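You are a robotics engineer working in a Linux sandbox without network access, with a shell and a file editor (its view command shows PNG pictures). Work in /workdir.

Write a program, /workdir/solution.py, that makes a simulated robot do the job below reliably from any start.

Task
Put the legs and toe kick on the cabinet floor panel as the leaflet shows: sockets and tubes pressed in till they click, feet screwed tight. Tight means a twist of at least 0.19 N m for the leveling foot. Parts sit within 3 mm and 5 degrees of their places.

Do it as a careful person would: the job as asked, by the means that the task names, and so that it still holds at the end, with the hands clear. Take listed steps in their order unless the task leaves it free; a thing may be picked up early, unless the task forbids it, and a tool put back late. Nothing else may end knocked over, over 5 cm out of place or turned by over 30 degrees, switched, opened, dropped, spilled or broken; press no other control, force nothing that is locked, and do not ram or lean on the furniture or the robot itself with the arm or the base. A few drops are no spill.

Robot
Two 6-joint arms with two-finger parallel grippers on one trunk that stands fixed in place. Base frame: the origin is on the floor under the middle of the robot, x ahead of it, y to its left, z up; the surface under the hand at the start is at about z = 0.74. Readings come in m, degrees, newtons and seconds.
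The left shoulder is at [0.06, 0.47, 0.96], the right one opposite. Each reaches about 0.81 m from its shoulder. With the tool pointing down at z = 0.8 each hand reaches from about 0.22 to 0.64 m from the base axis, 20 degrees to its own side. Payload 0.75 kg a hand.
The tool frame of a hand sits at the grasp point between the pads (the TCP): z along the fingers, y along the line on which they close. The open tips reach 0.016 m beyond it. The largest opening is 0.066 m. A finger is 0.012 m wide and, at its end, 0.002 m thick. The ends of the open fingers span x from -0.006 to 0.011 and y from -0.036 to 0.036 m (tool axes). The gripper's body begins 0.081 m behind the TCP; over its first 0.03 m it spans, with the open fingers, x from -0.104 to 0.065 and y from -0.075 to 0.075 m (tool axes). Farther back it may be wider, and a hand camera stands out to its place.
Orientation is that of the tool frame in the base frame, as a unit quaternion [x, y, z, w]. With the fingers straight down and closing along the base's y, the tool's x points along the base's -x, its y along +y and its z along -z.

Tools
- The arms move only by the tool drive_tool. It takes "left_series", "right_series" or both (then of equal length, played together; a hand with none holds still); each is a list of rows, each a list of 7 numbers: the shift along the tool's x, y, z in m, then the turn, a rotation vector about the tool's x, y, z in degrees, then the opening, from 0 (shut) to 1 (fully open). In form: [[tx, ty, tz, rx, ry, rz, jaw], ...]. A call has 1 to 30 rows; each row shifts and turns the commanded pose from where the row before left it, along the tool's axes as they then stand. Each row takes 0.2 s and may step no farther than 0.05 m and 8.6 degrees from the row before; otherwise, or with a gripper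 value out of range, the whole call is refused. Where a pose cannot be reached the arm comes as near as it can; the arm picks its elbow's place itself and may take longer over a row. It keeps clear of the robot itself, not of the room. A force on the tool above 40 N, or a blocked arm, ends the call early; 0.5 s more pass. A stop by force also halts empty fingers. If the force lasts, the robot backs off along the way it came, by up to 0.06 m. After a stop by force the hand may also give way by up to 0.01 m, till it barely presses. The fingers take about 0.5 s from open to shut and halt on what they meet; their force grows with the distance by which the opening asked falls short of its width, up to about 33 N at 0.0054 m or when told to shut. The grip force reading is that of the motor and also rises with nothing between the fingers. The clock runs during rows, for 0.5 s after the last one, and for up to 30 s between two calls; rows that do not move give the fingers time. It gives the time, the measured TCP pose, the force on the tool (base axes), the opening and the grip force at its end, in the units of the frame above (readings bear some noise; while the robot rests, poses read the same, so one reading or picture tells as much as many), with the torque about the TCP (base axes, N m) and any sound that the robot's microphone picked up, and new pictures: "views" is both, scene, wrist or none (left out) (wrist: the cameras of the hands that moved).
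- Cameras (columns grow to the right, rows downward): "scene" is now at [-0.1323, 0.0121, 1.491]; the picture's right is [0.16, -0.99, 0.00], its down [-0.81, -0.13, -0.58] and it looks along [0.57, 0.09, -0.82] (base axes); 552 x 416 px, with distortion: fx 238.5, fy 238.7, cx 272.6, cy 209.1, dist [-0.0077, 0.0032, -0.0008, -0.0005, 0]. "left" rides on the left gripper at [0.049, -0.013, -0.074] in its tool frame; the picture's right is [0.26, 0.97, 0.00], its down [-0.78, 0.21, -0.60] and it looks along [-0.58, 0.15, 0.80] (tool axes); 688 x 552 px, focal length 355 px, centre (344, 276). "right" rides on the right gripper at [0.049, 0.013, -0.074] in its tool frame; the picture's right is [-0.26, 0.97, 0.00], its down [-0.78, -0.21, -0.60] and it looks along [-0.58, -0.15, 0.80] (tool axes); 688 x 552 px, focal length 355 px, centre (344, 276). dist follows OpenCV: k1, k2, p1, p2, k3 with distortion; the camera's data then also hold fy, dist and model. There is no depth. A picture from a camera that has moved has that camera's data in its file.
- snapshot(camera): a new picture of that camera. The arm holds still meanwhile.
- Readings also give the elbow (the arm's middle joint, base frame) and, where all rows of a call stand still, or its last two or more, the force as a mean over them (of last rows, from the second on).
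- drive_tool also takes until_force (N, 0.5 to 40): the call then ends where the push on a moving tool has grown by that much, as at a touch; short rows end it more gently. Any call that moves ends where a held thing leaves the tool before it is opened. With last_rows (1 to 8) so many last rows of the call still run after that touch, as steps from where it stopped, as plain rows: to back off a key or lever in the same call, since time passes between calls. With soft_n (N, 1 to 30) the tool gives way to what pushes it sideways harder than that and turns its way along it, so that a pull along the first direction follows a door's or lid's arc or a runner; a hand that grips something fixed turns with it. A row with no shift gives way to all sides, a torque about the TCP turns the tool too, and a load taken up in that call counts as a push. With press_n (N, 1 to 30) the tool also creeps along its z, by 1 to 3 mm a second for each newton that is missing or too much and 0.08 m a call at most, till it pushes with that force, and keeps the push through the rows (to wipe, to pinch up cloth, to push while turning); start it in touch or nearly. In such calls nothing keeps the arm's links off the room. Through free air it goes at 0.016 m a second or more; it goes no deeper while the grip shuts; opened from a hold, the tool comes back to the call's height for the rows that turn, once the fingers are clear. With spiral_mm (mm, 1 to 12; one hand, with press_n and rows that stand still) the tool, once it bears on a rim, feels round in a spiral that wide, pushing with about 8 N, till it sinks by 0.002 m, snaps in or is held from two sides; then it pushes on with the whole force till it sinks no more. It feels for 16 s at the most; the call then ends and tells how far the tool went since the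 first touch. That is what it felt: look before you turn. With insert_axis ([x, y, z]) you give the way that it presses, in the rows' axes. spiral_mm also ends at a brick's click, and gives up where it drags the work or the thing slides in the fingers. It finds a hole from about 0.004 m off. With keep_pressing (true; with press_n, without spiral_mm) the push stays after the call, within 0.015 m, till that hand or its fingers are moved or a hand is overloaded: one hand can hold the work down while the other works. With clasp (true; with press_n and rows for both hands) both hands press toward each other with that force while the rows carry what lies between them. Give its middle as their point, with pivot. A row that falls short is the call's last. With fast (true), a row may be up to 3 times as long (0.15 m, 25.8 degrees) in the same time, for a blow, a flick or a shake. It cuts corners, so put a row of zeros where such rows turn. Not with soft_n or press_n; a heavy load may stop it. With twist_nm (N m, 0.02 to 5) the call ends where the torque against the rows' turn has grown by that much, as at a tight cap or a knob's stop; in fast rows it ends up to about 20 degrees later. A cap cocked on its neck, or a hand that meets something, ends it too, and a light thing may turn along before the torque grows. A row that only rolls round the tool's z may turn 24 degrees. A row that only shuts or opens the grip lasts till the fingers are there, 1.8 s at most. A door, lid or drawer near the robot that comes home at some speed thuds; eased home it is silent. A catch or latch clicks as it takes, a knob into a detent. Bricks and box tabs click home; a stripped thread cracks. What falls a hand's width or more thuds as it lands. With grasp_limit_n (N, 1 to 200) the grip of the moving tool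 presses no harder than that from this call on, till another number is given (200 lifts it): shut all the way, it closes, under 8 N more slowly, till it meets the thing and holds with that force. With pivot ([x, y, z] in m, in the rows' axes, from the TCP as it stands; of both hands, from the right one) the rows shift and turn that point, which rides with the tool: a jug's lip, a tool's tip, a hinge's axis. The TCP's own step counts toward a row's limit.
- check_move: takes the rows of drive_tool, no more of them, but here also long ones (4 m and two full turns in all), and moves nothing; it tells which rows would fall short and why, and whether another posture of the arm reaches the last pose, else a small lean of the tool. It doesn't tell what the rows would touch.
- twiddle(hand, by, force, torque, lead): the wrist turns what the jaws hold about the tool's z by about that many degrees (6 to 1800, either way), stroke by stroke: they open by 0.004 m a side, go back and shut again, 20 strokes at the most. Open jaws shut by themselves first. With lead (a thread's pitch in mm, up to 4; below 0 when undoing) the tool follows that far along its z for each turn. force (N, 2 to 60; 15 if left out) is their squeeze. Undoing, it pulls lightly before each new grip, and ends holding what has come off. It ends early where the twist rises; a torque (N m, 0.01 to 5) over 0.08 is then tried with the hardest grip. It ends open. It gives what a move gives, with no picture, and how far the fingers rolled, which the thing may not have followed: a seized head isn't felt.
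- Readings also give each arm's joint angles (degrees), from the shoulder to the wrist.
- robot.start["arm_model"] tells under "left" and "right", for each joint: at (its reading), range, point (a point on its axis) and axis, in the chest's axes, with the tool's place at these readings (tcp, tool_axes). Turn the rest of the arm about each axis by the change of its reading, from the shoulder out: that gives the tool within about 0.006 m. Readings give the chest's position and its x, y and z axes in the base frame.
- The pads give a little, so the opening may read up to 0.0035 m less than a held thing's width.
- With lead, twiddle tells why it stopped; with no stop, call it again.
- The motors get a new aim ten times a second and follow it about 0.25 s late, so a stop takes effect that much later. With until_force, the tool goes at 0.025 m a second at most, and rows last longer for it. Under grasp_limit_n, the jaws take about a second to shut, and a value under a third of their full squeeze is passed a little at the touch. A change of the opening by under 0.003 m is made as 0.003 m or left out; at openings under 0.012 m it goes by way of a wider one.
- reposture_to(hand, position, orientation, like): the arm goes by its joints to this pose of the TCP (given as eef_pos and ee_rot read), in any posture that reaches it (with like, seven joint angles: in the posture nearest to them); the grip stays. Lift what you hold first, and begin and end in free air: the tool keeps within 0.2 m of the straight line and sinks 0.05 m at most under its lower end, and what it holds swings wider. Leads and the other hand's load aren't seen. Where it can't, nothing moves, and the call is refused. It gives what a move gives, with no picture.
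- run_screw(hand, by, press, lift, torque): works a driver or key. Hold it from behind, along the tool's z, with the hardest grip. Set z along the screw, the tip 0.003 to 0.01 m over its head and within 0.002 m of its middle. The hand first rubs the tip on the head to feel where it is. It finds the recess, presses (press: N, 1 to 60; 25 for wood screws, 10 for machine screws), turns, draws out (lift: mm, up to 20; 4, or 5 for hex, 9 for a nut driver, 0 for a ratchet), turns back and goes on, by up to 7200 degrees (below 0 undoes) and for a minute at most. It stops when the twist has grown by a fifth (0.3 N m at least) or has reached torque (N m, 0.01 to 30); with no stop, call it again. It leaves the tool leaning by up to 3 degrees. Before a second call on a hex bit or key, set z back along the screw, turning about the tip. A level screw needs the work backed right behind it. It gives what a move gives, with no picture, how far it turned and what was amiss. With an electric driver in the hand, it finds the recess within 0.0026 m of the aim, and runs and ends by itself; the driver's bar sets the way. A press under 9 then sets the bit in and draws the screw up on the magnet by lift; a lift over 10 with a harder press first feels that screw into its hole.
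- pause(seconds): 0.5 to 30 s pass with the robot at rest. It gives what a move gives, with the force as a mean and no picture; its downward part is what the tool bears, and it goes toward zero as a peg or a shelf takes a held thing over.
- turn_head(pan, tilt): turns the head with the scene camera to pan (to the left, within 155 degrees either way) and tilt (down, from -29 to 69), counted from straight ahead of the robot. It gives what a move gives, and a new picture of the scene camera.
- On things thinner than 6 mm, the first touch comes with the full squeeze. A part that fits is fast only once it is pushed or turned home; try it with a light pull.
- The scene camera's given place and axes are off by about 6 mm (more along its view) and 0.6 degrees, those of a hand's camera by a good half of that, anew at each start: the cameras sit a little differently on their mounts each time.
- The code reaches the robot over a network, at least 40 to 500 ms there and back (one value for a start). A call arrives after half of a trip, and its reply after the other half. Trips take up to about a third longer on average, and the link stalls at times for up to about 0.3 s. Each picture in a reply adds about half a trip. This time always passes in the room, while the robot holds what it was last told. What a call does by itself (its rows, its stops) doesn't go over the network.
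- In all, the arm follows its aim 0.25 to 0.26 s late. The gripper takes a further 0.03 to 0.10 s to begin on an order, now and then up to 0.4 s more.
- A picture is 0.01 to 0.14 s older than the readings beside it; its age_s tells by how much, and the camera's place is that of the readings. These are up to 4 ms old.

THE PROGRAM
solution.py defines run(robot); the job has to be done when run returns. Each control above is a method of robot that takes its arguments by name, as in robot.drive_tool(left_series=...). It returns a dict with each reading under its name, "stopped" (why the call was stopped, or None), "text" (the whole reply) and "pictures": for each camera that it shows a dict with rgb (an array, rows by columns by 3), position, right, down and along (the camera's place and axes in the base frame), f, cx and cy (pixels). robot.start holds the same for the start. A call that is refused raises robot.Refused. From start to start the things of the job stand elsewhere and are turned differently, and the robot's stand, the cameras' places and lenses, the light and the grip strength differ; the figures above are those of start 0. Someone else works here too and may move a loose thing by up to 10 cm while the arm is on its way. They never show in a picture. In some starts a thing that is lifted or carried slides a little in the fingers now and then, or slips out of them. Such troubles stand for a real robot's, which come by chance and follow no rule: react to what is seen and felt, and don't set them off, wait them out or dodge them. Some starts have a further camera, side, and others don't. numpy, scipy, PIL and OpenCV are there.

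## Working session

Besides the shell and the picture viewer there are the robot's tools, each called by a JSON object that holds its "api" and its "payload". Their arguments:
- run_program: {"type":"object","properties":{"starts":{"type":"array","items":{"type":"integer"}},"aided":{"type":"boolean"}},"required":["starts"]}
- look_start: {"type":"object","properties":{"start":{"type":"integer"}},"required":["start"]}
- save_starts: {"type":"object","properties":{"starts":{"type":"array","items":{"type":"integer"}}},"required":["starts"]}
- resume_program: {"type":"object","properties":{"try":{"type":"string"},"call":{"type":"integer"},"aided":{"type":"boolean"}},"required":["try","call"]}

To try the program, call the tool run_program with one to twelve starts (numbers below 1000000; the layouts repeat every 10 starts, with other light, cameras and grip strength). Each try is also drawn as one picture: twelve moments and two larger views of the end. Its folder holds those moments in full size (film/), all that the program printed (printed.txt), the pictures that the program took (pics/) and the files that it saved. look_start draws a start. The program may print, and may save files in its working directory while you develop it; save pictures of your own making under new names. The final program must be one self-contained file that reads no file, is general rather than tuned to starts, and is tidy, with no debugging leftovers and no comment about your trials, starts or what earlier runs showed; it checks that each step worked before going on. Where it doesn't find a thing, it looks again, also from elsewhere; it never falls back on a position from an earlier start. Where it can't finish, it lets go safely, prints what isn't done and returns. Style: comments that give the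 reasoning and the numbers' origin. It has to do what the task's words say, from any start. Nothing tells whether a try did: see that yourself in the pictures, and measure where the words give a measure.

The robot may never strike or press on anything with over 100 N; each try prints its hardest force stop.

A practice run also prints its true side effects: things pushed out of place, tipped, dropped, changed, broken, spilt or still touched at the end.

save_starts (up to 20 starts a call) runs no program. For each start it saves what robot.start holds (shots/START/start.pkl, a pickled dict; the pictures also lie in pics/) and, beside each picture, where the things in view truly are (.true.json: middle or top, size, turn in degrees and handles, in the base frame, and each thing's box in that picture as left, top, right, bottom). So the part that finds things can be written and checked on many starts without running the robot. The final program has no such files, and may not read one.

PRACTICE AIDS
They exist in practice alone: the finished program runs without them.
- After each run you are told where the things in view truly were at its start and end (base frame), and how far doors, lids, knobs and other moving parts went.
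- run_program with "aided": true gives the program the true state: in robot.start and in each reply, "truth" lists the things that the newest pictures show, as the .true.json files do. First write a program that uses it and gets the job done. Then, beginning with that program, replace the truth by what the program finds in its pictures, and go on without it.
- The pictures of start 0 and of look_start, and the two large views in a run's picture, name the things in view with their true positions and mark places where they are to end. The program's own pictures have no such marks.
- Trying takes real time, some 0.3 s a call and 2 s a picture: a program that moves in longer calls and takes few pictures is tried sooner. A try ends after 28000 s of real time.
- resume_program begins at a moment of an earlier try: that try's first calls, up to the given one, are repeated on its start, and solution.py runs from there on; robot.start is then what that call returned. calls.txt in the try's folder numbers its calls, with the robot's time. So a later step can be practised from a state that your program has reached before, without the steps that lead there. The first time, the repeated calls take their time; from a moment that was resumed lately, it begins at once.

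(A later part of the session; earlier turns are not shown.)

View /workdir/v/a.jpg

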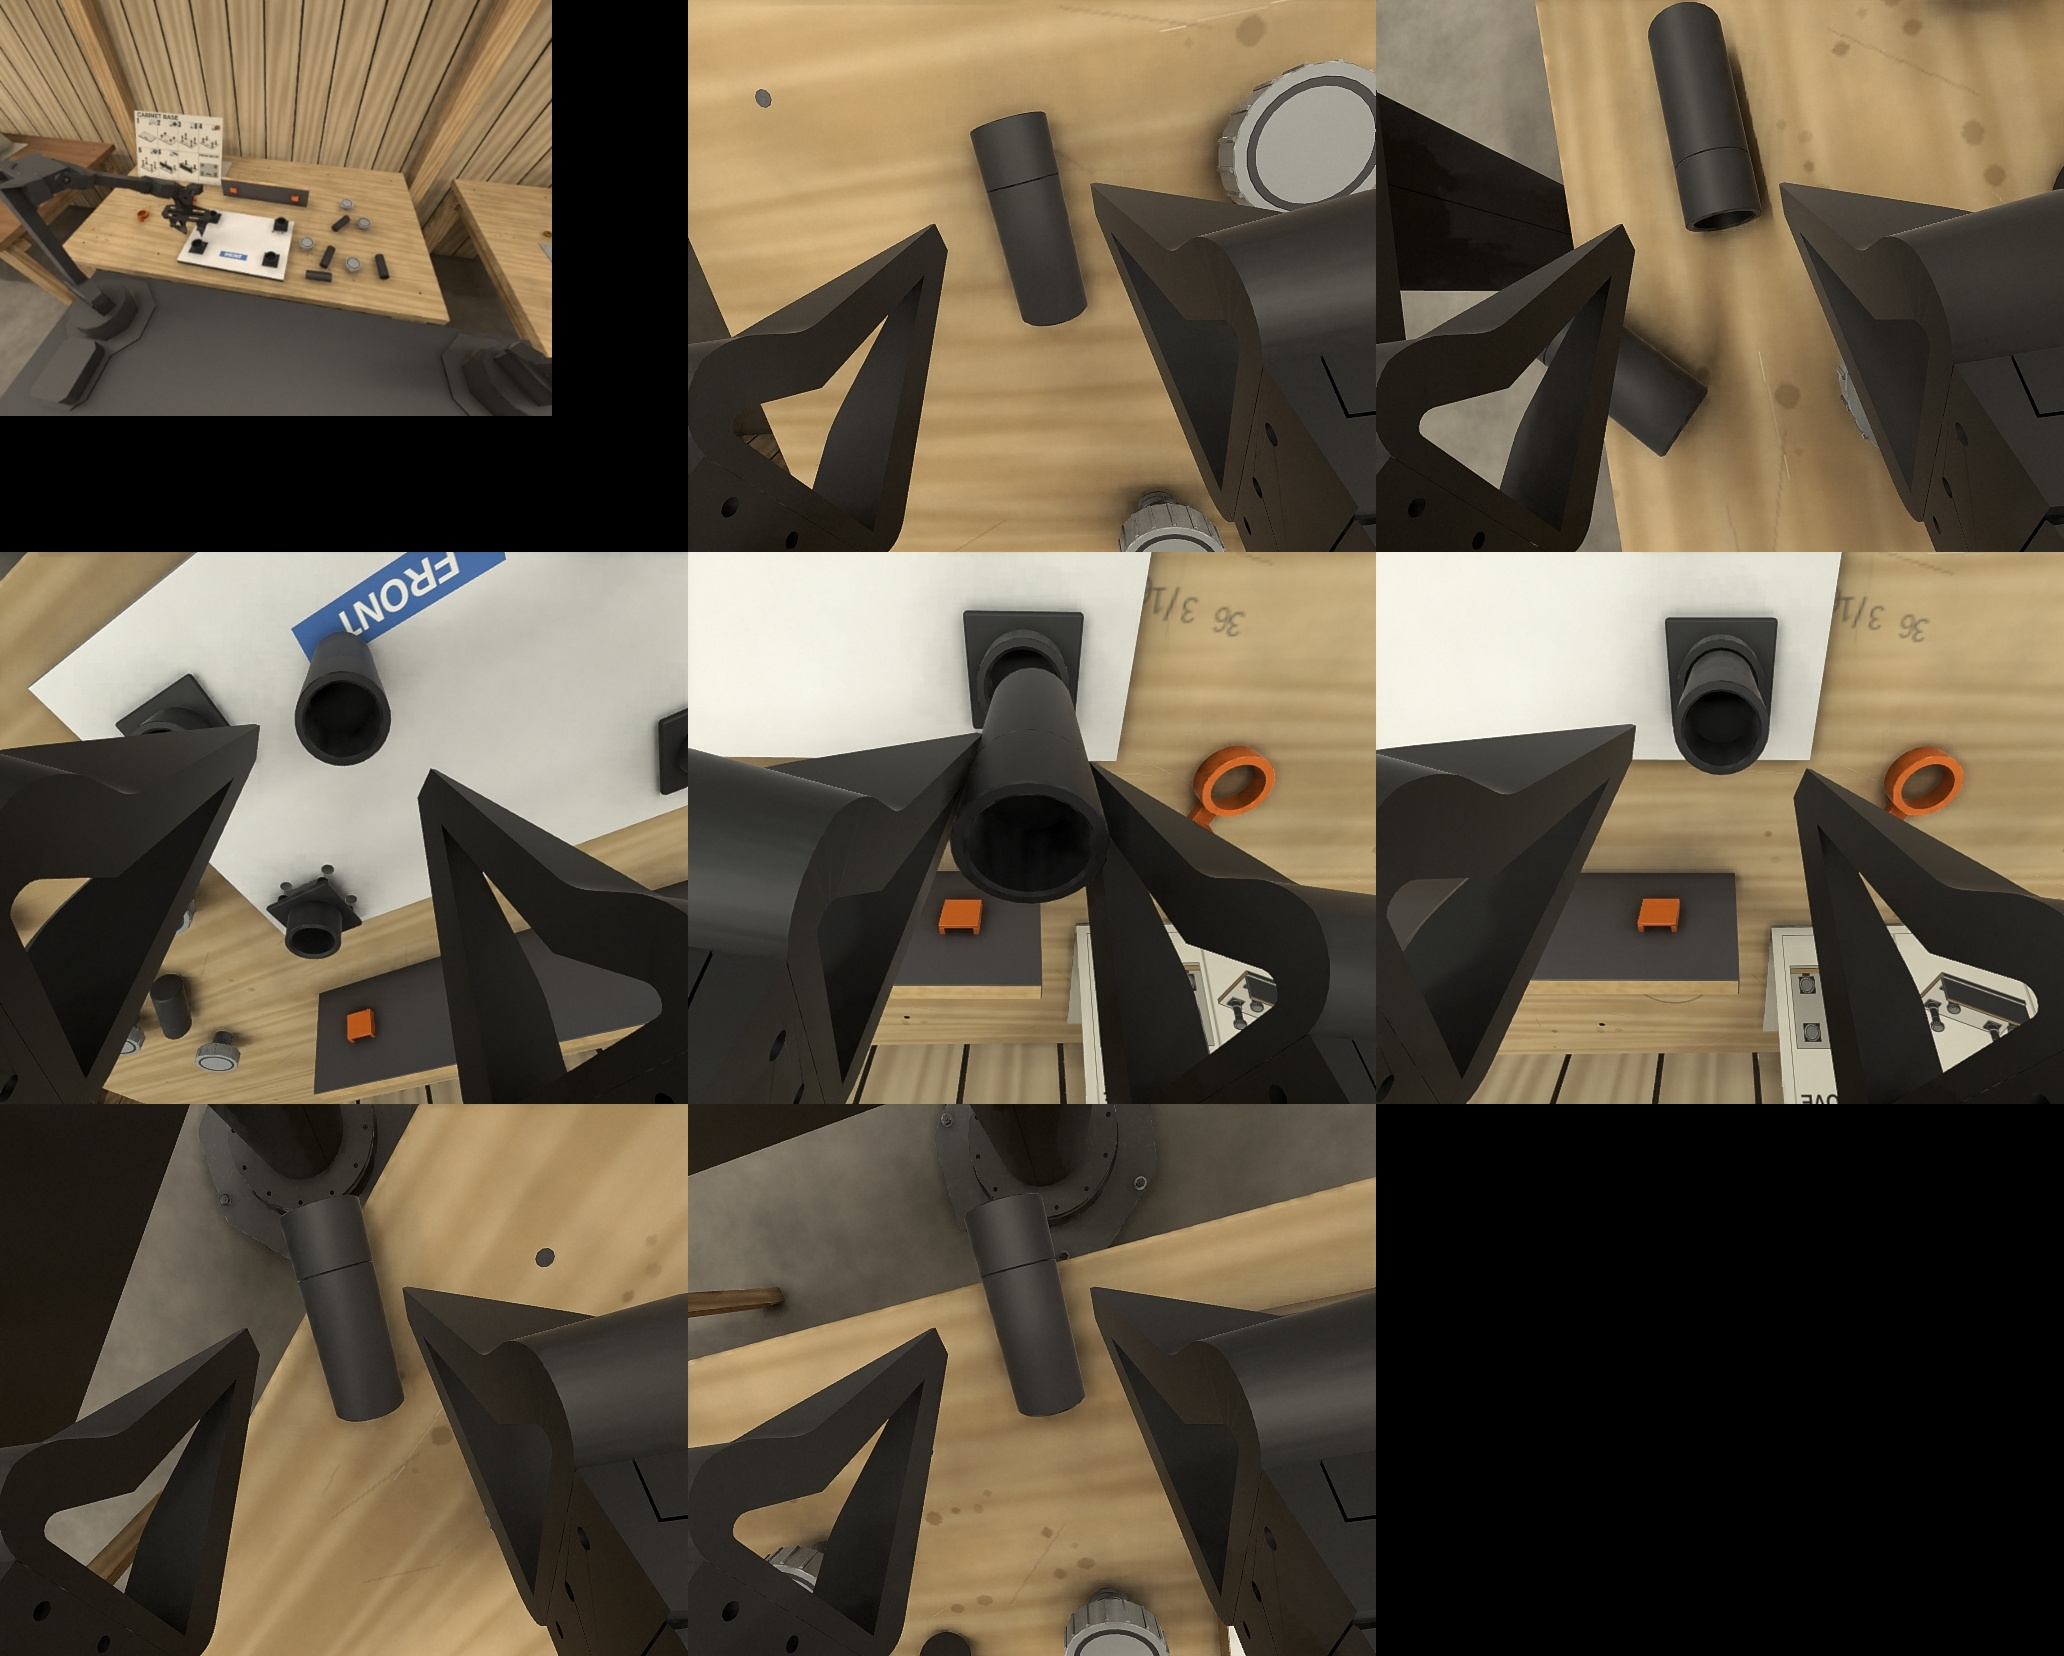

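```bash
cd /workdir && wc -l src/*.py dev/*.py tools/* && cat src/10_geometry.py src/20_shapes.py src/25_parts.py
```

```text
   197 src/10_geometry.py
   127 src/20_shapes.py
    28 src/25_parts.py
   206 src/30_vision.py
   206 src/40_arm.py
   106 src/50_world.py
   153 src/70_plan.py
   188 src/80_job.py
    41 dev/base0.py
    37 dev/ex1.py
    32 dev/ex10.py
    23 dev/ex2.py
    11 dev/ex3.py
    19 dev/ex4.py
     7 dev/ex5.py
    34 dev/ex6.py
    14 dev/ex7.py
    10 dev/ex8.py
    24 dev/ex9.py
    52 dev/ex_common.py
    32 dev/kin0.py
    19 dev/truth.py
    73 dev/wrap.py
    11 tools/aim.py
    16 tools/calib1.py
    26 tools/calib2.py
    50 tools/calib3.py
    28 tools/calib4.py
    27 tools/calib5.py
     2 tools/ex.sh
    18 tools/fric.py
    12 tools/jr.py
    25 tools/lay.py
    58 tools/lib.py
    16 tools/mont.py
    22 tools/p1.py
     8 tools/p2.py
    26 tools/play.py
    26 tools/play2.py
     7 tools/st.py
    21 tools/stiff.py
    16 tools/t1.py
     9 tools/t2.py
    12 tools/t3.py
     7 tools/t4.py
    21 tools/t5.py
    13 tools/t6.py
    11 tools/t7.py
    11 tools/t8.py
    16 tools/t9.py
  2154 total
from dataclasses import dataclass, replace
from functools import lru_cache, reduce

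import cv2
import numpy as np
from scipy import ndimage
from scipy.optimize import least_squares
from scipy.spatial.transform import Rotation

MM = 0.001
UP = np.array([0.0, 0.0, 1.0])
TABLE_Z = 0.74


# ---------------------------------------------------------------------------
# Poses: 4 x 4 matrices, or stacks of them. Lengths in m, angles in degrees.
# ---------------------------------------------------------------------------

def shift(x=0.0, y=0.0, z=0.0):
    x, y, z = np.broadcast_arrays(x, y, z)
    T = np.tile(np.eye(4), x.shape + (1, 1))
    T[..., 0, 3], T[..., 1, 3], T[..., 2, 3] = x, y, z
    return T


def turn(axis, degrees):
    a = np.radians(degrees)
    i, j = {"x": (1, 2), "y": (2, 0), "z": (0, 1)}[axis]
    T = np.tile(np.eye(4), np.shape(a) + (1, 1))
    T[..., i, i] = T[..., j, j] = np.cos(a)
    T[..., j, i], T[..., i, j] = np.sin(a), -np.sin(a)
    return T


def from_step(step):
    """The pose of a step: a shift and a rotation vector, as in a row."""
    step = np.asarray(step, float)
    T = shift(step[..., 0], step[..., 1], step[..., 2])
    T[..., :3, :3] = Rotation.from_rotvec(step[..., 3:], degrees=True).as_matrix()
    return T


def to_step(T):
    return np.concatenate([T[..., :3, 3], Rotation.from_matrix(T[..., :3, :3]).as_rotvec(degrees=True)], -1)


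def inv(T):
    return np.linalg.inv(T)


def apply(T, points):
    return points @ np.swapaxes(T[..., :3, :3], -1, -2) + T[..., None, :3, 3]


def norm(v):
    return np.sqrt(np.einsum("...i,...i", v, v))


def unit(v):
    return v / np.maximum(norm(v), 1e-12)[..., None]


def angle(a, b):
    return np.degrees(np.arccos(np.clip(np.sum(unit(a) * unit(b), -1), -1, 1)))


def heading(v):
    return np.degrees(np.arctan2(v[..., 1], v[..., 0]))


def wrap(degrees, period=360):
    return (degrees + period / 2) % period - period / 2


def at(T):
    """A frame with the origin of T and the base's axes."""
    return shift(T[..., 0, 3], T[..., 1, 3], T[..., 2, 3])


def grid(*axes):
    return np.stack(np.meshgrid(*axes, indexing="ij"), -1).reshape(-1, len(axes))


def span(half, step):
    n = int(round(half / step))
    return np.arange(-n, n + 1) * step


# ---------------------------------------------------------------------------
# The arms
# ---------------------------------------------------------------------------

# Link lengths, as robot.start["arm_model"] gives them.
UPPER_ARM = (0.06, 0.0, 0.30)
FOREARM = 0.30
HAND = 0.1997
DOWN = turn("y", 180)


class Kinematics:
    """One arm's joints, and where its tool and camera truly are.

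    The readings are off by the joints' zero errors, the links' sag, the base's
    seat and the camera's mount. `errors` holds these 21 numbers; they are
    fitted to pictures of the panel at each start."""

    # Their usual sizes: zeros (degrees), sag of joints 2 to 5 (degrees at full
    # lever), base shift (m) and tilt, camera shift (m) and turn.
    SPREAD = np.array([0.7, 0.5, 0.5, 3, 3, 3, 0.2, 0.2, 0.2, 0.2, 0.005, 0.005, 0.001, 0.3, 0.3,
                       0.003, 0.003, 0.004, 0.25, 0.25, 0.25])

    def __init__(self, side, start):
        self.side = side
        model = start["arm_model"][side]
        self.shoulder = np.add(start["chest position"], model["point"][1])
        # The left arm counts its three roll joints the other way round.
        sign = 1 if side == "right" else -1
        self.signs = np.array([sign, 1, 1, sign, 1, sign])
        self.limits = np.delete(np.array(model["range"]), 2, 0)
        self.errors = np.zeros(21)
        self.mount = inv(self.read_pose(start)) @ camera_pose(start["pictures"][side])

    def read_joints(self, reply):
        return np.delete(reply[self.side + "_joint angles"], 2) * self.signs

    def read_pose(self, reply):
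        T = shift(*reply[self.side + "_eef_pos"])
        T[:3, :3] = Rotation.from_quat(reply[self.side + "_ee_rot"]).as_matrix()
        return T

    def links(self, q):
        """The frames of elbow, wrist and tool of a faultless arm."""
        upper = shift(*self.shoulder) @ turn("z", q[..., 0]) @ turn("y", q[..., 1])
        elbow = upper @ shift(*UPPER_ARM) @ turn("y", q[..., 2])
        wrist = elbow @ shift(z=FOREARM) @ turn("z", q[..., 3])
        return elbow, wrist, wrist @ turn("y", q[..., 4]) @ turn("z", q[..., 5]) @ shift(z=HAND)

    def levers(self, q):
        """How strongly the links' weight turns each joint, in lengths of a link."""
        _, wrist, tool = self.links(q)
        weight = np.cross(tool[..., :3, 2], -UP)
        fore = np.sin(np.radians(q[..., 1] + q[..., 2]))
        return np.stack([0 * fore, np.sin(np.radians(q[..., 1])) + fore, fore, np.sum(weight * wrist[..., :3, 2], -1),
                         np.sum(weight * wrist[..., :3, 1], -1), 0 * fore], -1)

    def jacobian(self, q):
        """Shift (m) and turn (radians) of the tool for a radian of each joint."""
        moved, here = self.links(q + 0.01 * np.eye(6))[2], self.links(q)[2]
        shifts, turns = (moved - here)[:, :3, 3], np.radians(to_step(moved @ inv(here))[:, 3:])
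        return np.hstack([shifts, turns]).T / np.radians(0.01)

    def _joint_errors(self, q):
        return self.errors[:6] + self.levers(q) * [0, *self.errors[6:10], 0]

    def _seat(self):
        return shift(*self.shoulder) @ from_step([*self.errors[10:15], 0]) @ shift(*-self.shoulder)

    def tool(self, q):
        """The true pose of the tool at these readings of the joints."""
        return self._seat() @ self.links(q + self._joint_errors(q))[2]

    def tool_at(self, reply):
        """The joints are read to 0.1 degrees; the TCP's reading is finer."""
        q = self.read_joints(reply)
        return shift(*(self.read_pose(reply) - self.links(q)[2])[:3, 3]) @ self.tool(q)

    def camera(self):
        return from_step(self.errors[15:]) @ self.mount

    def solve(self, T):
        """Joint angles of a faultless arm, elbow up; NaN out of reach."""
        w = T[..., :3, 3] - HAND * T[..., :3, 2] - self.shoulder
        upper, crook = np.hypot(UPPER_ARM[0], UPPER_ARM[2]), np.arctan2(UPPER_ARM[0], UPPER_ARM[2])
        c = (norm(w) ** 2 - upper ** 2 - FOREARM ** 2) / (2 * upper * FOREARM)
        bend = np.arccos(np.where(np.abs(c) < 1, c, np.nan))
        lean = np.arctan2(norm(w[..., :2]), w[..., 2]) - np.arctan2(FOREARM * np.sin(bend), upper + FOREARM * c)
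        q1, q2, q3 = heading(w), np.degrees(lean - crook), np.degrees(bend + crook)
        M = turn("y", -q2 - q3) @ turn("z", -q1) @ T
        return np.stack([q1, q2, q3, heading(M[..., :2, 2]), angle(M[..., :3, 2], UP),
                         180 - heading(M[..., 2, :2]) % 360], -1)

    def joints(self, T):
        """The readings of the joints at which the tool truly has the pose T."""
        q = self.solve(inv(self._seat()) @ T)
        return q - self._joint_errors(q - self.errors[:6])

    def slack(self, q):
        """Degrees left to the nearest limit, stretched elbow or straight wrist."""
        low, high = self.limits.T.copy()
        low[2:5], high[3] = (22, -125, 12), 125
        return np.nan_to_num(np.minimum(q - low, high - q).min(-1), nan=-90)


def camera_pose(picture):
    T = shift(*picture["position"])
    T[:3, :3] = Rotation.from_matrix(np.stack([picture[k] for k in ("right", "down", "along")], 1)).as_matrix()
    return T


# ---------------------------------------------------------------------------
# Shapes: every thing is a few blocks and rings along its own z
# ---------------------------------------------------------------------------

# Colours of faces that look up, in middling light.
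WOOD, WHITE, BLUE = (200, 165, 118), (222, 218, 215), (72, 110, 180)
BLACK, HOLE, SLATE = (62, 60, 61), (80, 70, 60), (95, 90, 96)
ORANGE, GREY, RUBBER = (235, 120, 45), (170, 168, 172), (70, 68, 68)


class Block:
    def __init__(self, x, y, z, colour, sides=None):
        """Extents in mm. `sides` are the colours of the x and y faces."""
        self.low, self.high = np.array([x, y, z], float).T * MM
        self.colours = np.array([*(sides or (colour, colour)), colour], float)

    def hit(self, eye, rays):
        """Where rays enter: distance (inf for a miss), normal and colour."""
        rays = np.where(np.abs(rays) < 1e-9, 1e-9, rays)
        a, b = (self.low - eye) / rays, (self.high - eye) / rays
        near, far = np.minimum(a, b), np.maximum(a, b).min(1)
        face, t = near.argmax(1), near.max(1)
        return np.where((t < far) & (t > 0), t, np.inf), -np.eye(3)[face] * np.sign(rays), self.colours[face]

    def edges(self, eye, step):
        """Points on the edges, and the edges' directions there."""
        for axis in range(3):
            n = int((self.high - self.low)[axis] / step)
            values = [[low, high] for low, high in zip(self.low, self.high)]
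            values[axis] = np.linspace(self.low[axis], self.high[axis], n + 2)[1:-1]
            points = grid(*values)
            yield points, np.tile(np.eye(3)[axis], (len(points), 1))

    def distance(self, points):
        return outside(np.maximum(self.low - points, points - self.high))


class Ring:
    def __init__(self, diameter, z, colour, bore=0.0, centre=(0, 0)):
        """Sizes in mm; with no bore it is a cylinder."""
        self.radius, self.bore = diameter * MM / 2, bore * MM / 2
        self.centre = np.array([*centre, 0.0]) * MM
        self.low = self.centre + [-self.radius, -self.radius, z[0] * MM]
        self.high = self.centre + [self.radius, self.radius, z[1] * MM]
        self.colour = np.array(colour, float)

    def hit(self, eye, rays):
        eye = eye - self.centre
        a, b = np.sum(rays[:, :2] ** 2, 1) + 1e-12, rays[:, :2] @ eye[:2]

        def crossings(radius):
            d = b * b - a * (eye[:2] @ eye[:2] - radius ** 2)
            half = np.where(d > 0, np.sqrt(np.abs(d)), -np.inf)
            return (-b - half) / a, (-b + half) / a

        rise = np.where(np.abs(rays[:, 2]) < 1e-9, 1e-9, rays[:, 2])
        ends = np.sort([(self.low[2] - eye[2]) / rise, (self.high[2] - eye[2]) / rise], 0)
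        enter, leave = crossings(self.radius)
        t, wall = np.maximum(enter, ends[0]), (enter > ends[0]) * 1.0
        if self.bore:
            into, out = crossings(self.bore)
            hollow = (into < t) & (t < out)
            t, wall = np.where(hollow, out, t), np.where(hollow, -1.0, wall)
        met = (t < np.minimum(leave, ends[1])) & (t > 0)
        normal = unit((eye + np.where(met, t, 0)[:, None] * rays) * [1, 1, 0]) * wall[:, None]
        normal[:, 2] = (wall == 0) * -np.sign(rise)
        return np.where(met, t, np.inf), normal, np.tile(self.colour, (len(t), 1))

    def edges(self, eye, step):
        for radius in filter(None, (self.radius, self.bore)):
            a = np.linspace(0, 2 * np.pi, max(8, int(2 * np.pi * radius / step)), endpoint=False)
            out = np.stack([np.cos(a), np.sin(a), 0 * a], 1)
            for z in (self.low[2], self.high[2]):
                yield self.centre + radius * out + z * UP, np.cross(UP, out)
        eye = eye - self.centre
        if norm(eye[:2]) > self.radius:
            z = np.linspace(self.low[2], self.high[2], int((self.high - self.low)[2] / step) + 2)[1:-1]
            for side in (-1, 1):
                a = np.arctan2(eye[1], eye[0]) + side * np.arccos(self.radius / norm(eye[:2]))
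                foot = self.centre + self.radius * np.array([np.cos(a), np.sin(a), 0])
                yield foot + z[:, None] * UP, np.tile(UP, (len(z), 1))

    def distance(self, points):
        r, z = norm(points[..., :2] - self.centre[:2]), points[..., 2]
        return outside(np.stack([r - self.radius, np.maximum(self.low[2] - z, z - self.high[2])], -1))


def outside(excess):
    """Signed distance to a shape, from the excess over its bounds along each axis."""
    return norm(np.maximum(excess, 0)) + np.minimum(reduce(np.maximum, excess.T), 0)


@dataclass(eq=False)
class Kind:
    name: str
    solids: list
    symmetry: int = 360     # degrees about z after which it looks the same; 0 if round
    width: float = 0.0      # between the pads (m)
    holds: tuple = ()       # where the pads meet it: height and the fingertips' lead (mm), and a cost
    rests: tuple = (0,)     # its lean about y (degrees) in each pose in which it can lie

    def __post_init__(self):
        low, high = np.min([s.low for s in self.solids], 0), np.max([s.high for s in self.solids], 0)
        self.middle, self.radius = (low + high) / 2, norm(high - low) / 2
        self.corners = grid(*zip(low, high))
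        self.bulk = [s for s in self.solids if s.high[2] - s.low[2] > MM]      # without the prints
        self.outline = np.concatenate([points for s in self.bulk for points, _ in s.edges(np.array([1.0, 0, 0]), 0.012)])

    def rest(self, rotation):
        """Turned so, with its middle over the origin and its lowest point at z = 0."""
        x, y, _ = apply(rotation, self.middle[None])[0]
        return shift(-x, -y, -apply(rotation, self.outline)[:, 2].min()) @ rotation


@dataclass(eq=False)
class Thing:
    kind: Kind
    pose: np.ndarray

    @property
    def middle(self):
        return apply(self.pose, self.kind.middle[None])[0]

    def moved(self, T):
        return replace(self, pose=T @ self.pose)


# The kit, measured in pictures (mm). Each part's frame has z along the leg.
LEGS = [(-66, -135), (-66, 135), (82, -135), (82, 135)]     # the front pair first
PEGS = grid([-19, 19], [-19, 19])
EDGING = (150, 125, 90)
PANEL = Kind("panel", [Block((-130, 130), (-190, 190), (-18, 0), WHITE, sides=(EDGING, EDGING)),
                       Block((-85, -61), (-50, 50), (0, 0.02), BLUE)]
             + [Ring(9.5, (0, 0.02), HOLE, centre=peg + leg) for leg in LEGS for peg in PEGS])
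SOCKET = Kind("socket", [Block((-27.7, 27.7), (-27.7, 27.7), (10, 15), BLACK), Ring(41.6, (15, 38.8), BLACK, bore=32.7)]
              + [Ring(9, (0, 10), BLACK, centre=peg) for peg in PEGS],
              symmetry=90, width=0.042, holds=[(28, 10, 0)])
TUBE = Kind("tube", [Ring(31.6, (0, 60), BLACK), Ring(31.6, (60, 85), BLACK, bore=25)],
            symmetry=0, width=0.032, holds=[(62, 12, 0), (42, 12, 0.5), (23, 12, 1), (42, 4, 4)], rests=(0, 90))
CLIP = Kind("clip", [Ring(43.4, (0, 15.5), ORANGE, bore=33.2), Block((-33.3, -20), (-7.6, 7.6), (0, 7.5), ORANGE),
                     Block((-37, -33.3), (-7.8, 7.8), (0, 33.7), ORANGE)],
            width=0.044, holds=[(9, 6, 0)])
FOOT = Kind("foot", [Ring(51, (20, 34), GREY), Ring(23.5, (0, 20), (120, 120, 122)),
                     Ring(43.3, (34, 34.02), RUBBER, bore=37.5)],
            symmetry=0, width=0.052, holds=[(27, 11, 0)])
BOARD = Kind("board", [Block((-8, 8), (-190, 190), (0, 98), WOOD, sides=(SLATE, WOOD))] + [
    block for y in (-135, 135) for block in (Block((14.8, 17.2), (y - 12.9, y + 12.9), (39, 62), ORANGE),
                                             Block((8, 14.8), (y - 12.9, y - 9.6), (39, 62), ORANGE),
                                             Block((8, 14.8), (y + 9.6, y + 12.9), (39, 62), ORANGE))],
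    width=0.016)
PANEL_Z = TABLE_Z + 0.018
# The robot keeps its hands this far from its own stand (check_move shows it).
STAND = Thing(Kind("stand", [Block((-300, 185), (-800, 800), (600, 845), BLACK)]), np.eye(4))
```

```bash
cd /workdir && cat src/30_vision.py
```

```text
# ---------------------------------------------------------------------------
# Seeing: shapes are fitted to the edges in a picture
# ---------------------------------------------------------------------------

GAMMA = 2.2


class View:
    """A picture with the pose of its camera. `hidden` marks the fingers."""

    def __init__(self, picture, pose, hidden=None):
        # Lenses blur the light, not the coded values: edges lie true in the former.
        self.light = cv2.GaussianBlur((picture["rgb"].astype(np.float32) / 255) ** GAMMA, (0, 0), 0.6)
        self.rgb = 255 * self.light ** (1 / GAMMA)
        self.pose = pose
        self.focal = np.array([picture["f"], picture.get("fy", picture["f"])])
        self.centre = np.array([picture["cx"], picture["cy"]]) - 0.5
        self.lens = picture.get("dist")
        self.hidden = np.zeros(self.rgb.shape[:2], bool) if hidden is None else hidden

    @property
    def eye(self):
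        return self.pose[:3, 3]

    def project(self, points):
        """Pixels of points; those behind or far beside the camera land outside."""
        local = (points - self.eye) @ self.pose[:3, :3]
        xy = local[..., :2] / np.maximum(local[..., 2:], 1e-4)
        if self.lens is not None:
            k1, k2, p1, p2, k3 = self.lens
            x, y = np.clip(xy[..., 0], -2, 2), np.clip(xy[..., 1], -2, 2)
            r = x * x + y * y
            xy = xy * (1 + r * (k1 + r * (k2 + r * k3)))[..., None] + np.stack(
                [2 * p1 * x * y + p2 * (r + 2 * x * x), p1 * (r + 2 * y * y) + 2 * p2 * x * y], -1)
        return xy * self.focal + self.centre

    def shows(self, pixels, border=4):
        height, width = self.hidden.shape
        inside = np.all((pixels > border) & (pixels < [width - 1 - border, height - 1 - border]), -1)
        return inside & ~lookup(self.hidden, pixels)


def lookup(image, pixels):
    u = np.clip(pixels[..., 0] + 0.5, 0, image.shape[1] - 1).astype(int)
    v = np.clip(pixels[..., 1] + 0.5, 0, image.shape[0] - 1).astype(int)
    return image[v, u]


def cast(eye, rays, things):
    """What unit rays meet first: distance, colour and index of the thing (-1: the table)."""
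    depth = np.full(len(rays), np.inf)
    colour, owner = np.tile(np.array(WOOD, float), (len(rays), 1)), np.full(len(rays), -1)
    for index, thing in enumerate(things):
        near = np.nonzero(norm(np.cross(rays, thing.middle - eye)) < thing.kind.radius)[0]
        if not len(near):
            continue
        R = thing.pose[:3, :3]
        local_eye, local_rays = (eye - thing.pose[:3, 3]) @ R, rays[near] @ R
        for solid in thing.kind.solids:
            t, normal, paint = solid.hit(local_eye, local_rays)
            first = t < depth[near]
            # The light comes from above: walls are about 0.6 times as bright as tops.
            shade = 0.6 + 0.4 * np.maximum(normal[first] @ R[2], -0.3)
            depth[near[first]], colour[near[first]], owner[near[first]] = t[first], paint[first] * shade[:, None], index
    return depth, colour, owner


@dataclass
class Edges:
    """Points on the edges that a view should show."""
    points: np.ndarray
    normals: np.ndarray     # across the edge, in the picture
    change: np.ndarray      # of the colour along the normal

    @property
    def trust(self):
        """Faint edges, as between two black faces, come and go with the light."""
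        return np.clip(norm(self.change) / 130, 0, 1) ** 1.5


def expected_edges(view, things, others=(), spacing=3.0):
    """The visible edges of `things`, about `spacing` pixels apart."""
    pieces = []
    for thing in things:
        eye = apply(inv(thing.pose), view.eye[None])[0]
        step = spacing * norm(thing.middle - view.eye) / view.focal[0]
        pieces += [(apply(thing.pose, points), along @ thing.pose[:3, :3].T)
                   for solid in thing.kind.solids for points, along in solid.edges(eye, step)]
    points, along = map(np.concatenate, zip(*pieces))
    keep = view.shows(view.project(points))
    points, along = points[keep], along[keep]
    rays, reach = unit(points - view.eye), norm(points - view.eye)
    across = unit(np.cross(rays, along)) * 0.8 / view.focal[0]
    depth, colour, _ = cast(view.eye, unit(np.concatenate([rays, rays + across, rays - across])), [*things, *others])
    depth, colour = depth.reshape(3, -1), colour.reshape(3, -1, 3)
    pixels = view.project(points)
    tangents = unit(view.project(points + 1e-4 * along) - pixels)
    normals = tangents[:, ::-1] * [1, -1]
    normals *= np.sign(np.sum(normals * (view.project(points + across * reach[:, None]) - pixels), 1))[:, None]
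    change = colour[1] - colour[2]
    keep = (depth[0] > reach - 0.0004) & (norm(change) > 20) & (norm(np.cross(rays, along)) > 0.25)
    # A block's hidden and seen edges may coincide in the picture: keep one of them.
    keep[keep] &= np.isin(np.arange(keep.sum()), np.unique(np.round(pixels[keep]), axis=0, return_index=True)[1])
    return Edges(points[keep], normals[keep], change[keep])


def find_edges(view, edges, scale):
    """For each point, how far along its normal the picture has such an edge (NaN: none)."""
    if not len(edges.points):
        return np.zeros(0)
    offsets = span(2 * scale + 2, 0.5)
    pixels = view.project(edges.points)[:, None] + offsets[:, None] * edges.normals[:, None]
    sideways = edges.normals[:, None, ::-1] * [1, -1]
    light = sum(cv2.remap(view.light, (pixels + k * sideways).astype(np.float32), None, cv2.INTER_LINEAR,
                          borderMode=cv2.BORDER_REPLICATE) for k in (-1.2, 0, 1.2)) / 3

    def rise(profile):
        """Over 2 pixels, as a share of the expected change."""
        level = np.einsum("nsc,nc->ns", profile, edges.change) / norm(edges.change)[:, None] ** 2
        return level[:, 4:] - level[:, :-4]

    steep, strength, offsets = rise(light), rise(255 * light ** (1 / GAMMA))[:, 1:-1], offsets[3:-3]
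    left, mid, right = steep[:, :-2], steep[:, 1:-1], steep[:, 2:]
    peak = (mid > left) & (mid >= right) & (strength > 0.1) & ~lookup(view.hidden, pixels[:, 3:-3])
    merit = peak * np.minimum(strength, 0.6) * np.exp(-0.5 * (offsets / scale) ** 2)
    best = np.arange(len(merit)), merit.argmax(1)
    fine = 0.25 * (left[best] - right[best]) / np.minimum(left[best] - 2 * mid[best] + right[best], -1e-12)
    return np.where(merit[best] > 0, offsets[best[1]] + fine, np.nan)


@dataclass
class Fit:
    move: np.ndarray        # takes the things to where they are seen
    found: float            # edge points that the pictures confirm, weighed by their trust
    sought: float
    spread: np.ndarray      # standard errors, along and about the frame's axes

    @property
    def share(self):
        return self.found / max(self.sought, 1)

    @property
    def merit(self):
        return self.found - 0.7 * (self.sought - self.found)


def fit(views, things, others, frame, sigma, scales=(4, 2, 1.2), start=np.eye(4)):
    """Move `things` as one body so that their edges meet those in the views.

    `sigma` tells how far they may be off along and about the axes of `frame`;
    `scales` are the search widths of the rounds, in pixels."""
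    sigma = np.asarray(sigma, float)
    step = to_step(inv(frame) @ start @ frame)
    for scale in scales:
        here = frame @ from_step(step)
        moved = [thing.moved(here @ inv(frame)) for thing in things]
        slopes, gaps, trusts = [], [], []
        for view in views:
            edges = expected_edges(view, moved, others)
            pixels = view.project(edges.points)
            pull = np.stack([np.sum((view.project(edges.points + 1e-5 * axis) - pixels) * edges.normals, 1)
                             for axis in frame[:3, :3].T], 1) / 1e-5
            lever = (edges.points - here[:3, 3]) @ frame[:3, :3]
            slopes.append(np.hstack([pull, np.radians(np.cross(lever, pull))]))
            gaps.append(find_edges(view, edges, scale))
            trusts.append(edges.trust)
        gap, trust = np.concatenate(gaps), np.concatenate(trusts)
        seen = ~np.isnan(gap)
        J, gap = np.concatenate(slopes)[seen] * sigma, gap[seen]
        change = np.zeros(6)
        for width in np.array([2, 1, 0.6, 0.4, 0.4]) * scale:
            # Neighbouring points err together, so each counts as good to a pixel only.
            weight = trust[seen] * (1 + ((gap - J @ change) / width) ** 2) ** -2 / max(1, scale / 2) ** 2
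            information = J.T @ (J * weight[:, None]) + np.eye(6)
            change = np.linalg.solve(information, J.T @ (gap * weight) - step / sigma)
        step = step + change * sigma
    return Fit(frame @ from_step(step) @ inv(frame), trust[seen] @ (np.abs(gap - J @ change) < scale * 0.8), trust.sum(),
               np.sqrt(np.diag(inv(information))) * sigma)


def best_moves(view, things, others, moves, blur, count):
    """Those of many small moves that lay the things' edges best on the picture's."""
    edges = expected_edges(view, things, others, spacing=6.0)
    if not len(edges.points):
        return moves[:1]
    smooth = cv2.GaussianBlur(view.rgb, (0, 0), blur)
    pixels = view.project(apply(moves, edges.points))
    step = blur * edges.normals
    rise = np.sum((lookup(smooth, pixels + step) - lookup(smooth, pixels - step)) * unit(edges.change), -1)
    merit = np.sum(np.clip(rise / norm(edges.change), -0.4, 0.4) * view.shows(pixels), 1)
    chosen = []
    for index in np.argsort(-merit)[:300]:
        if all(norm(pixels[index] - pixels[other]).mean() > 2 * blur for other in chosen):
            chosen.append(index)
        if len(chosen) == count:
            break
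    return moves[chosen]


def search(views, things, others, frame, sigma, steps, blur=3.0, count=3):
    """Like fit, from the best of many steps of `frame` in the first view."""
    moves = best_moves(views[0], things, others, frame @ from_step(steps) @ inv(frame), blur, count)
    return max((fit(views, things, others, frame, sigma, (2 * blur, blur, 2, 1.2), move) for move in moves),
               key=lambda result: result.merit)
```

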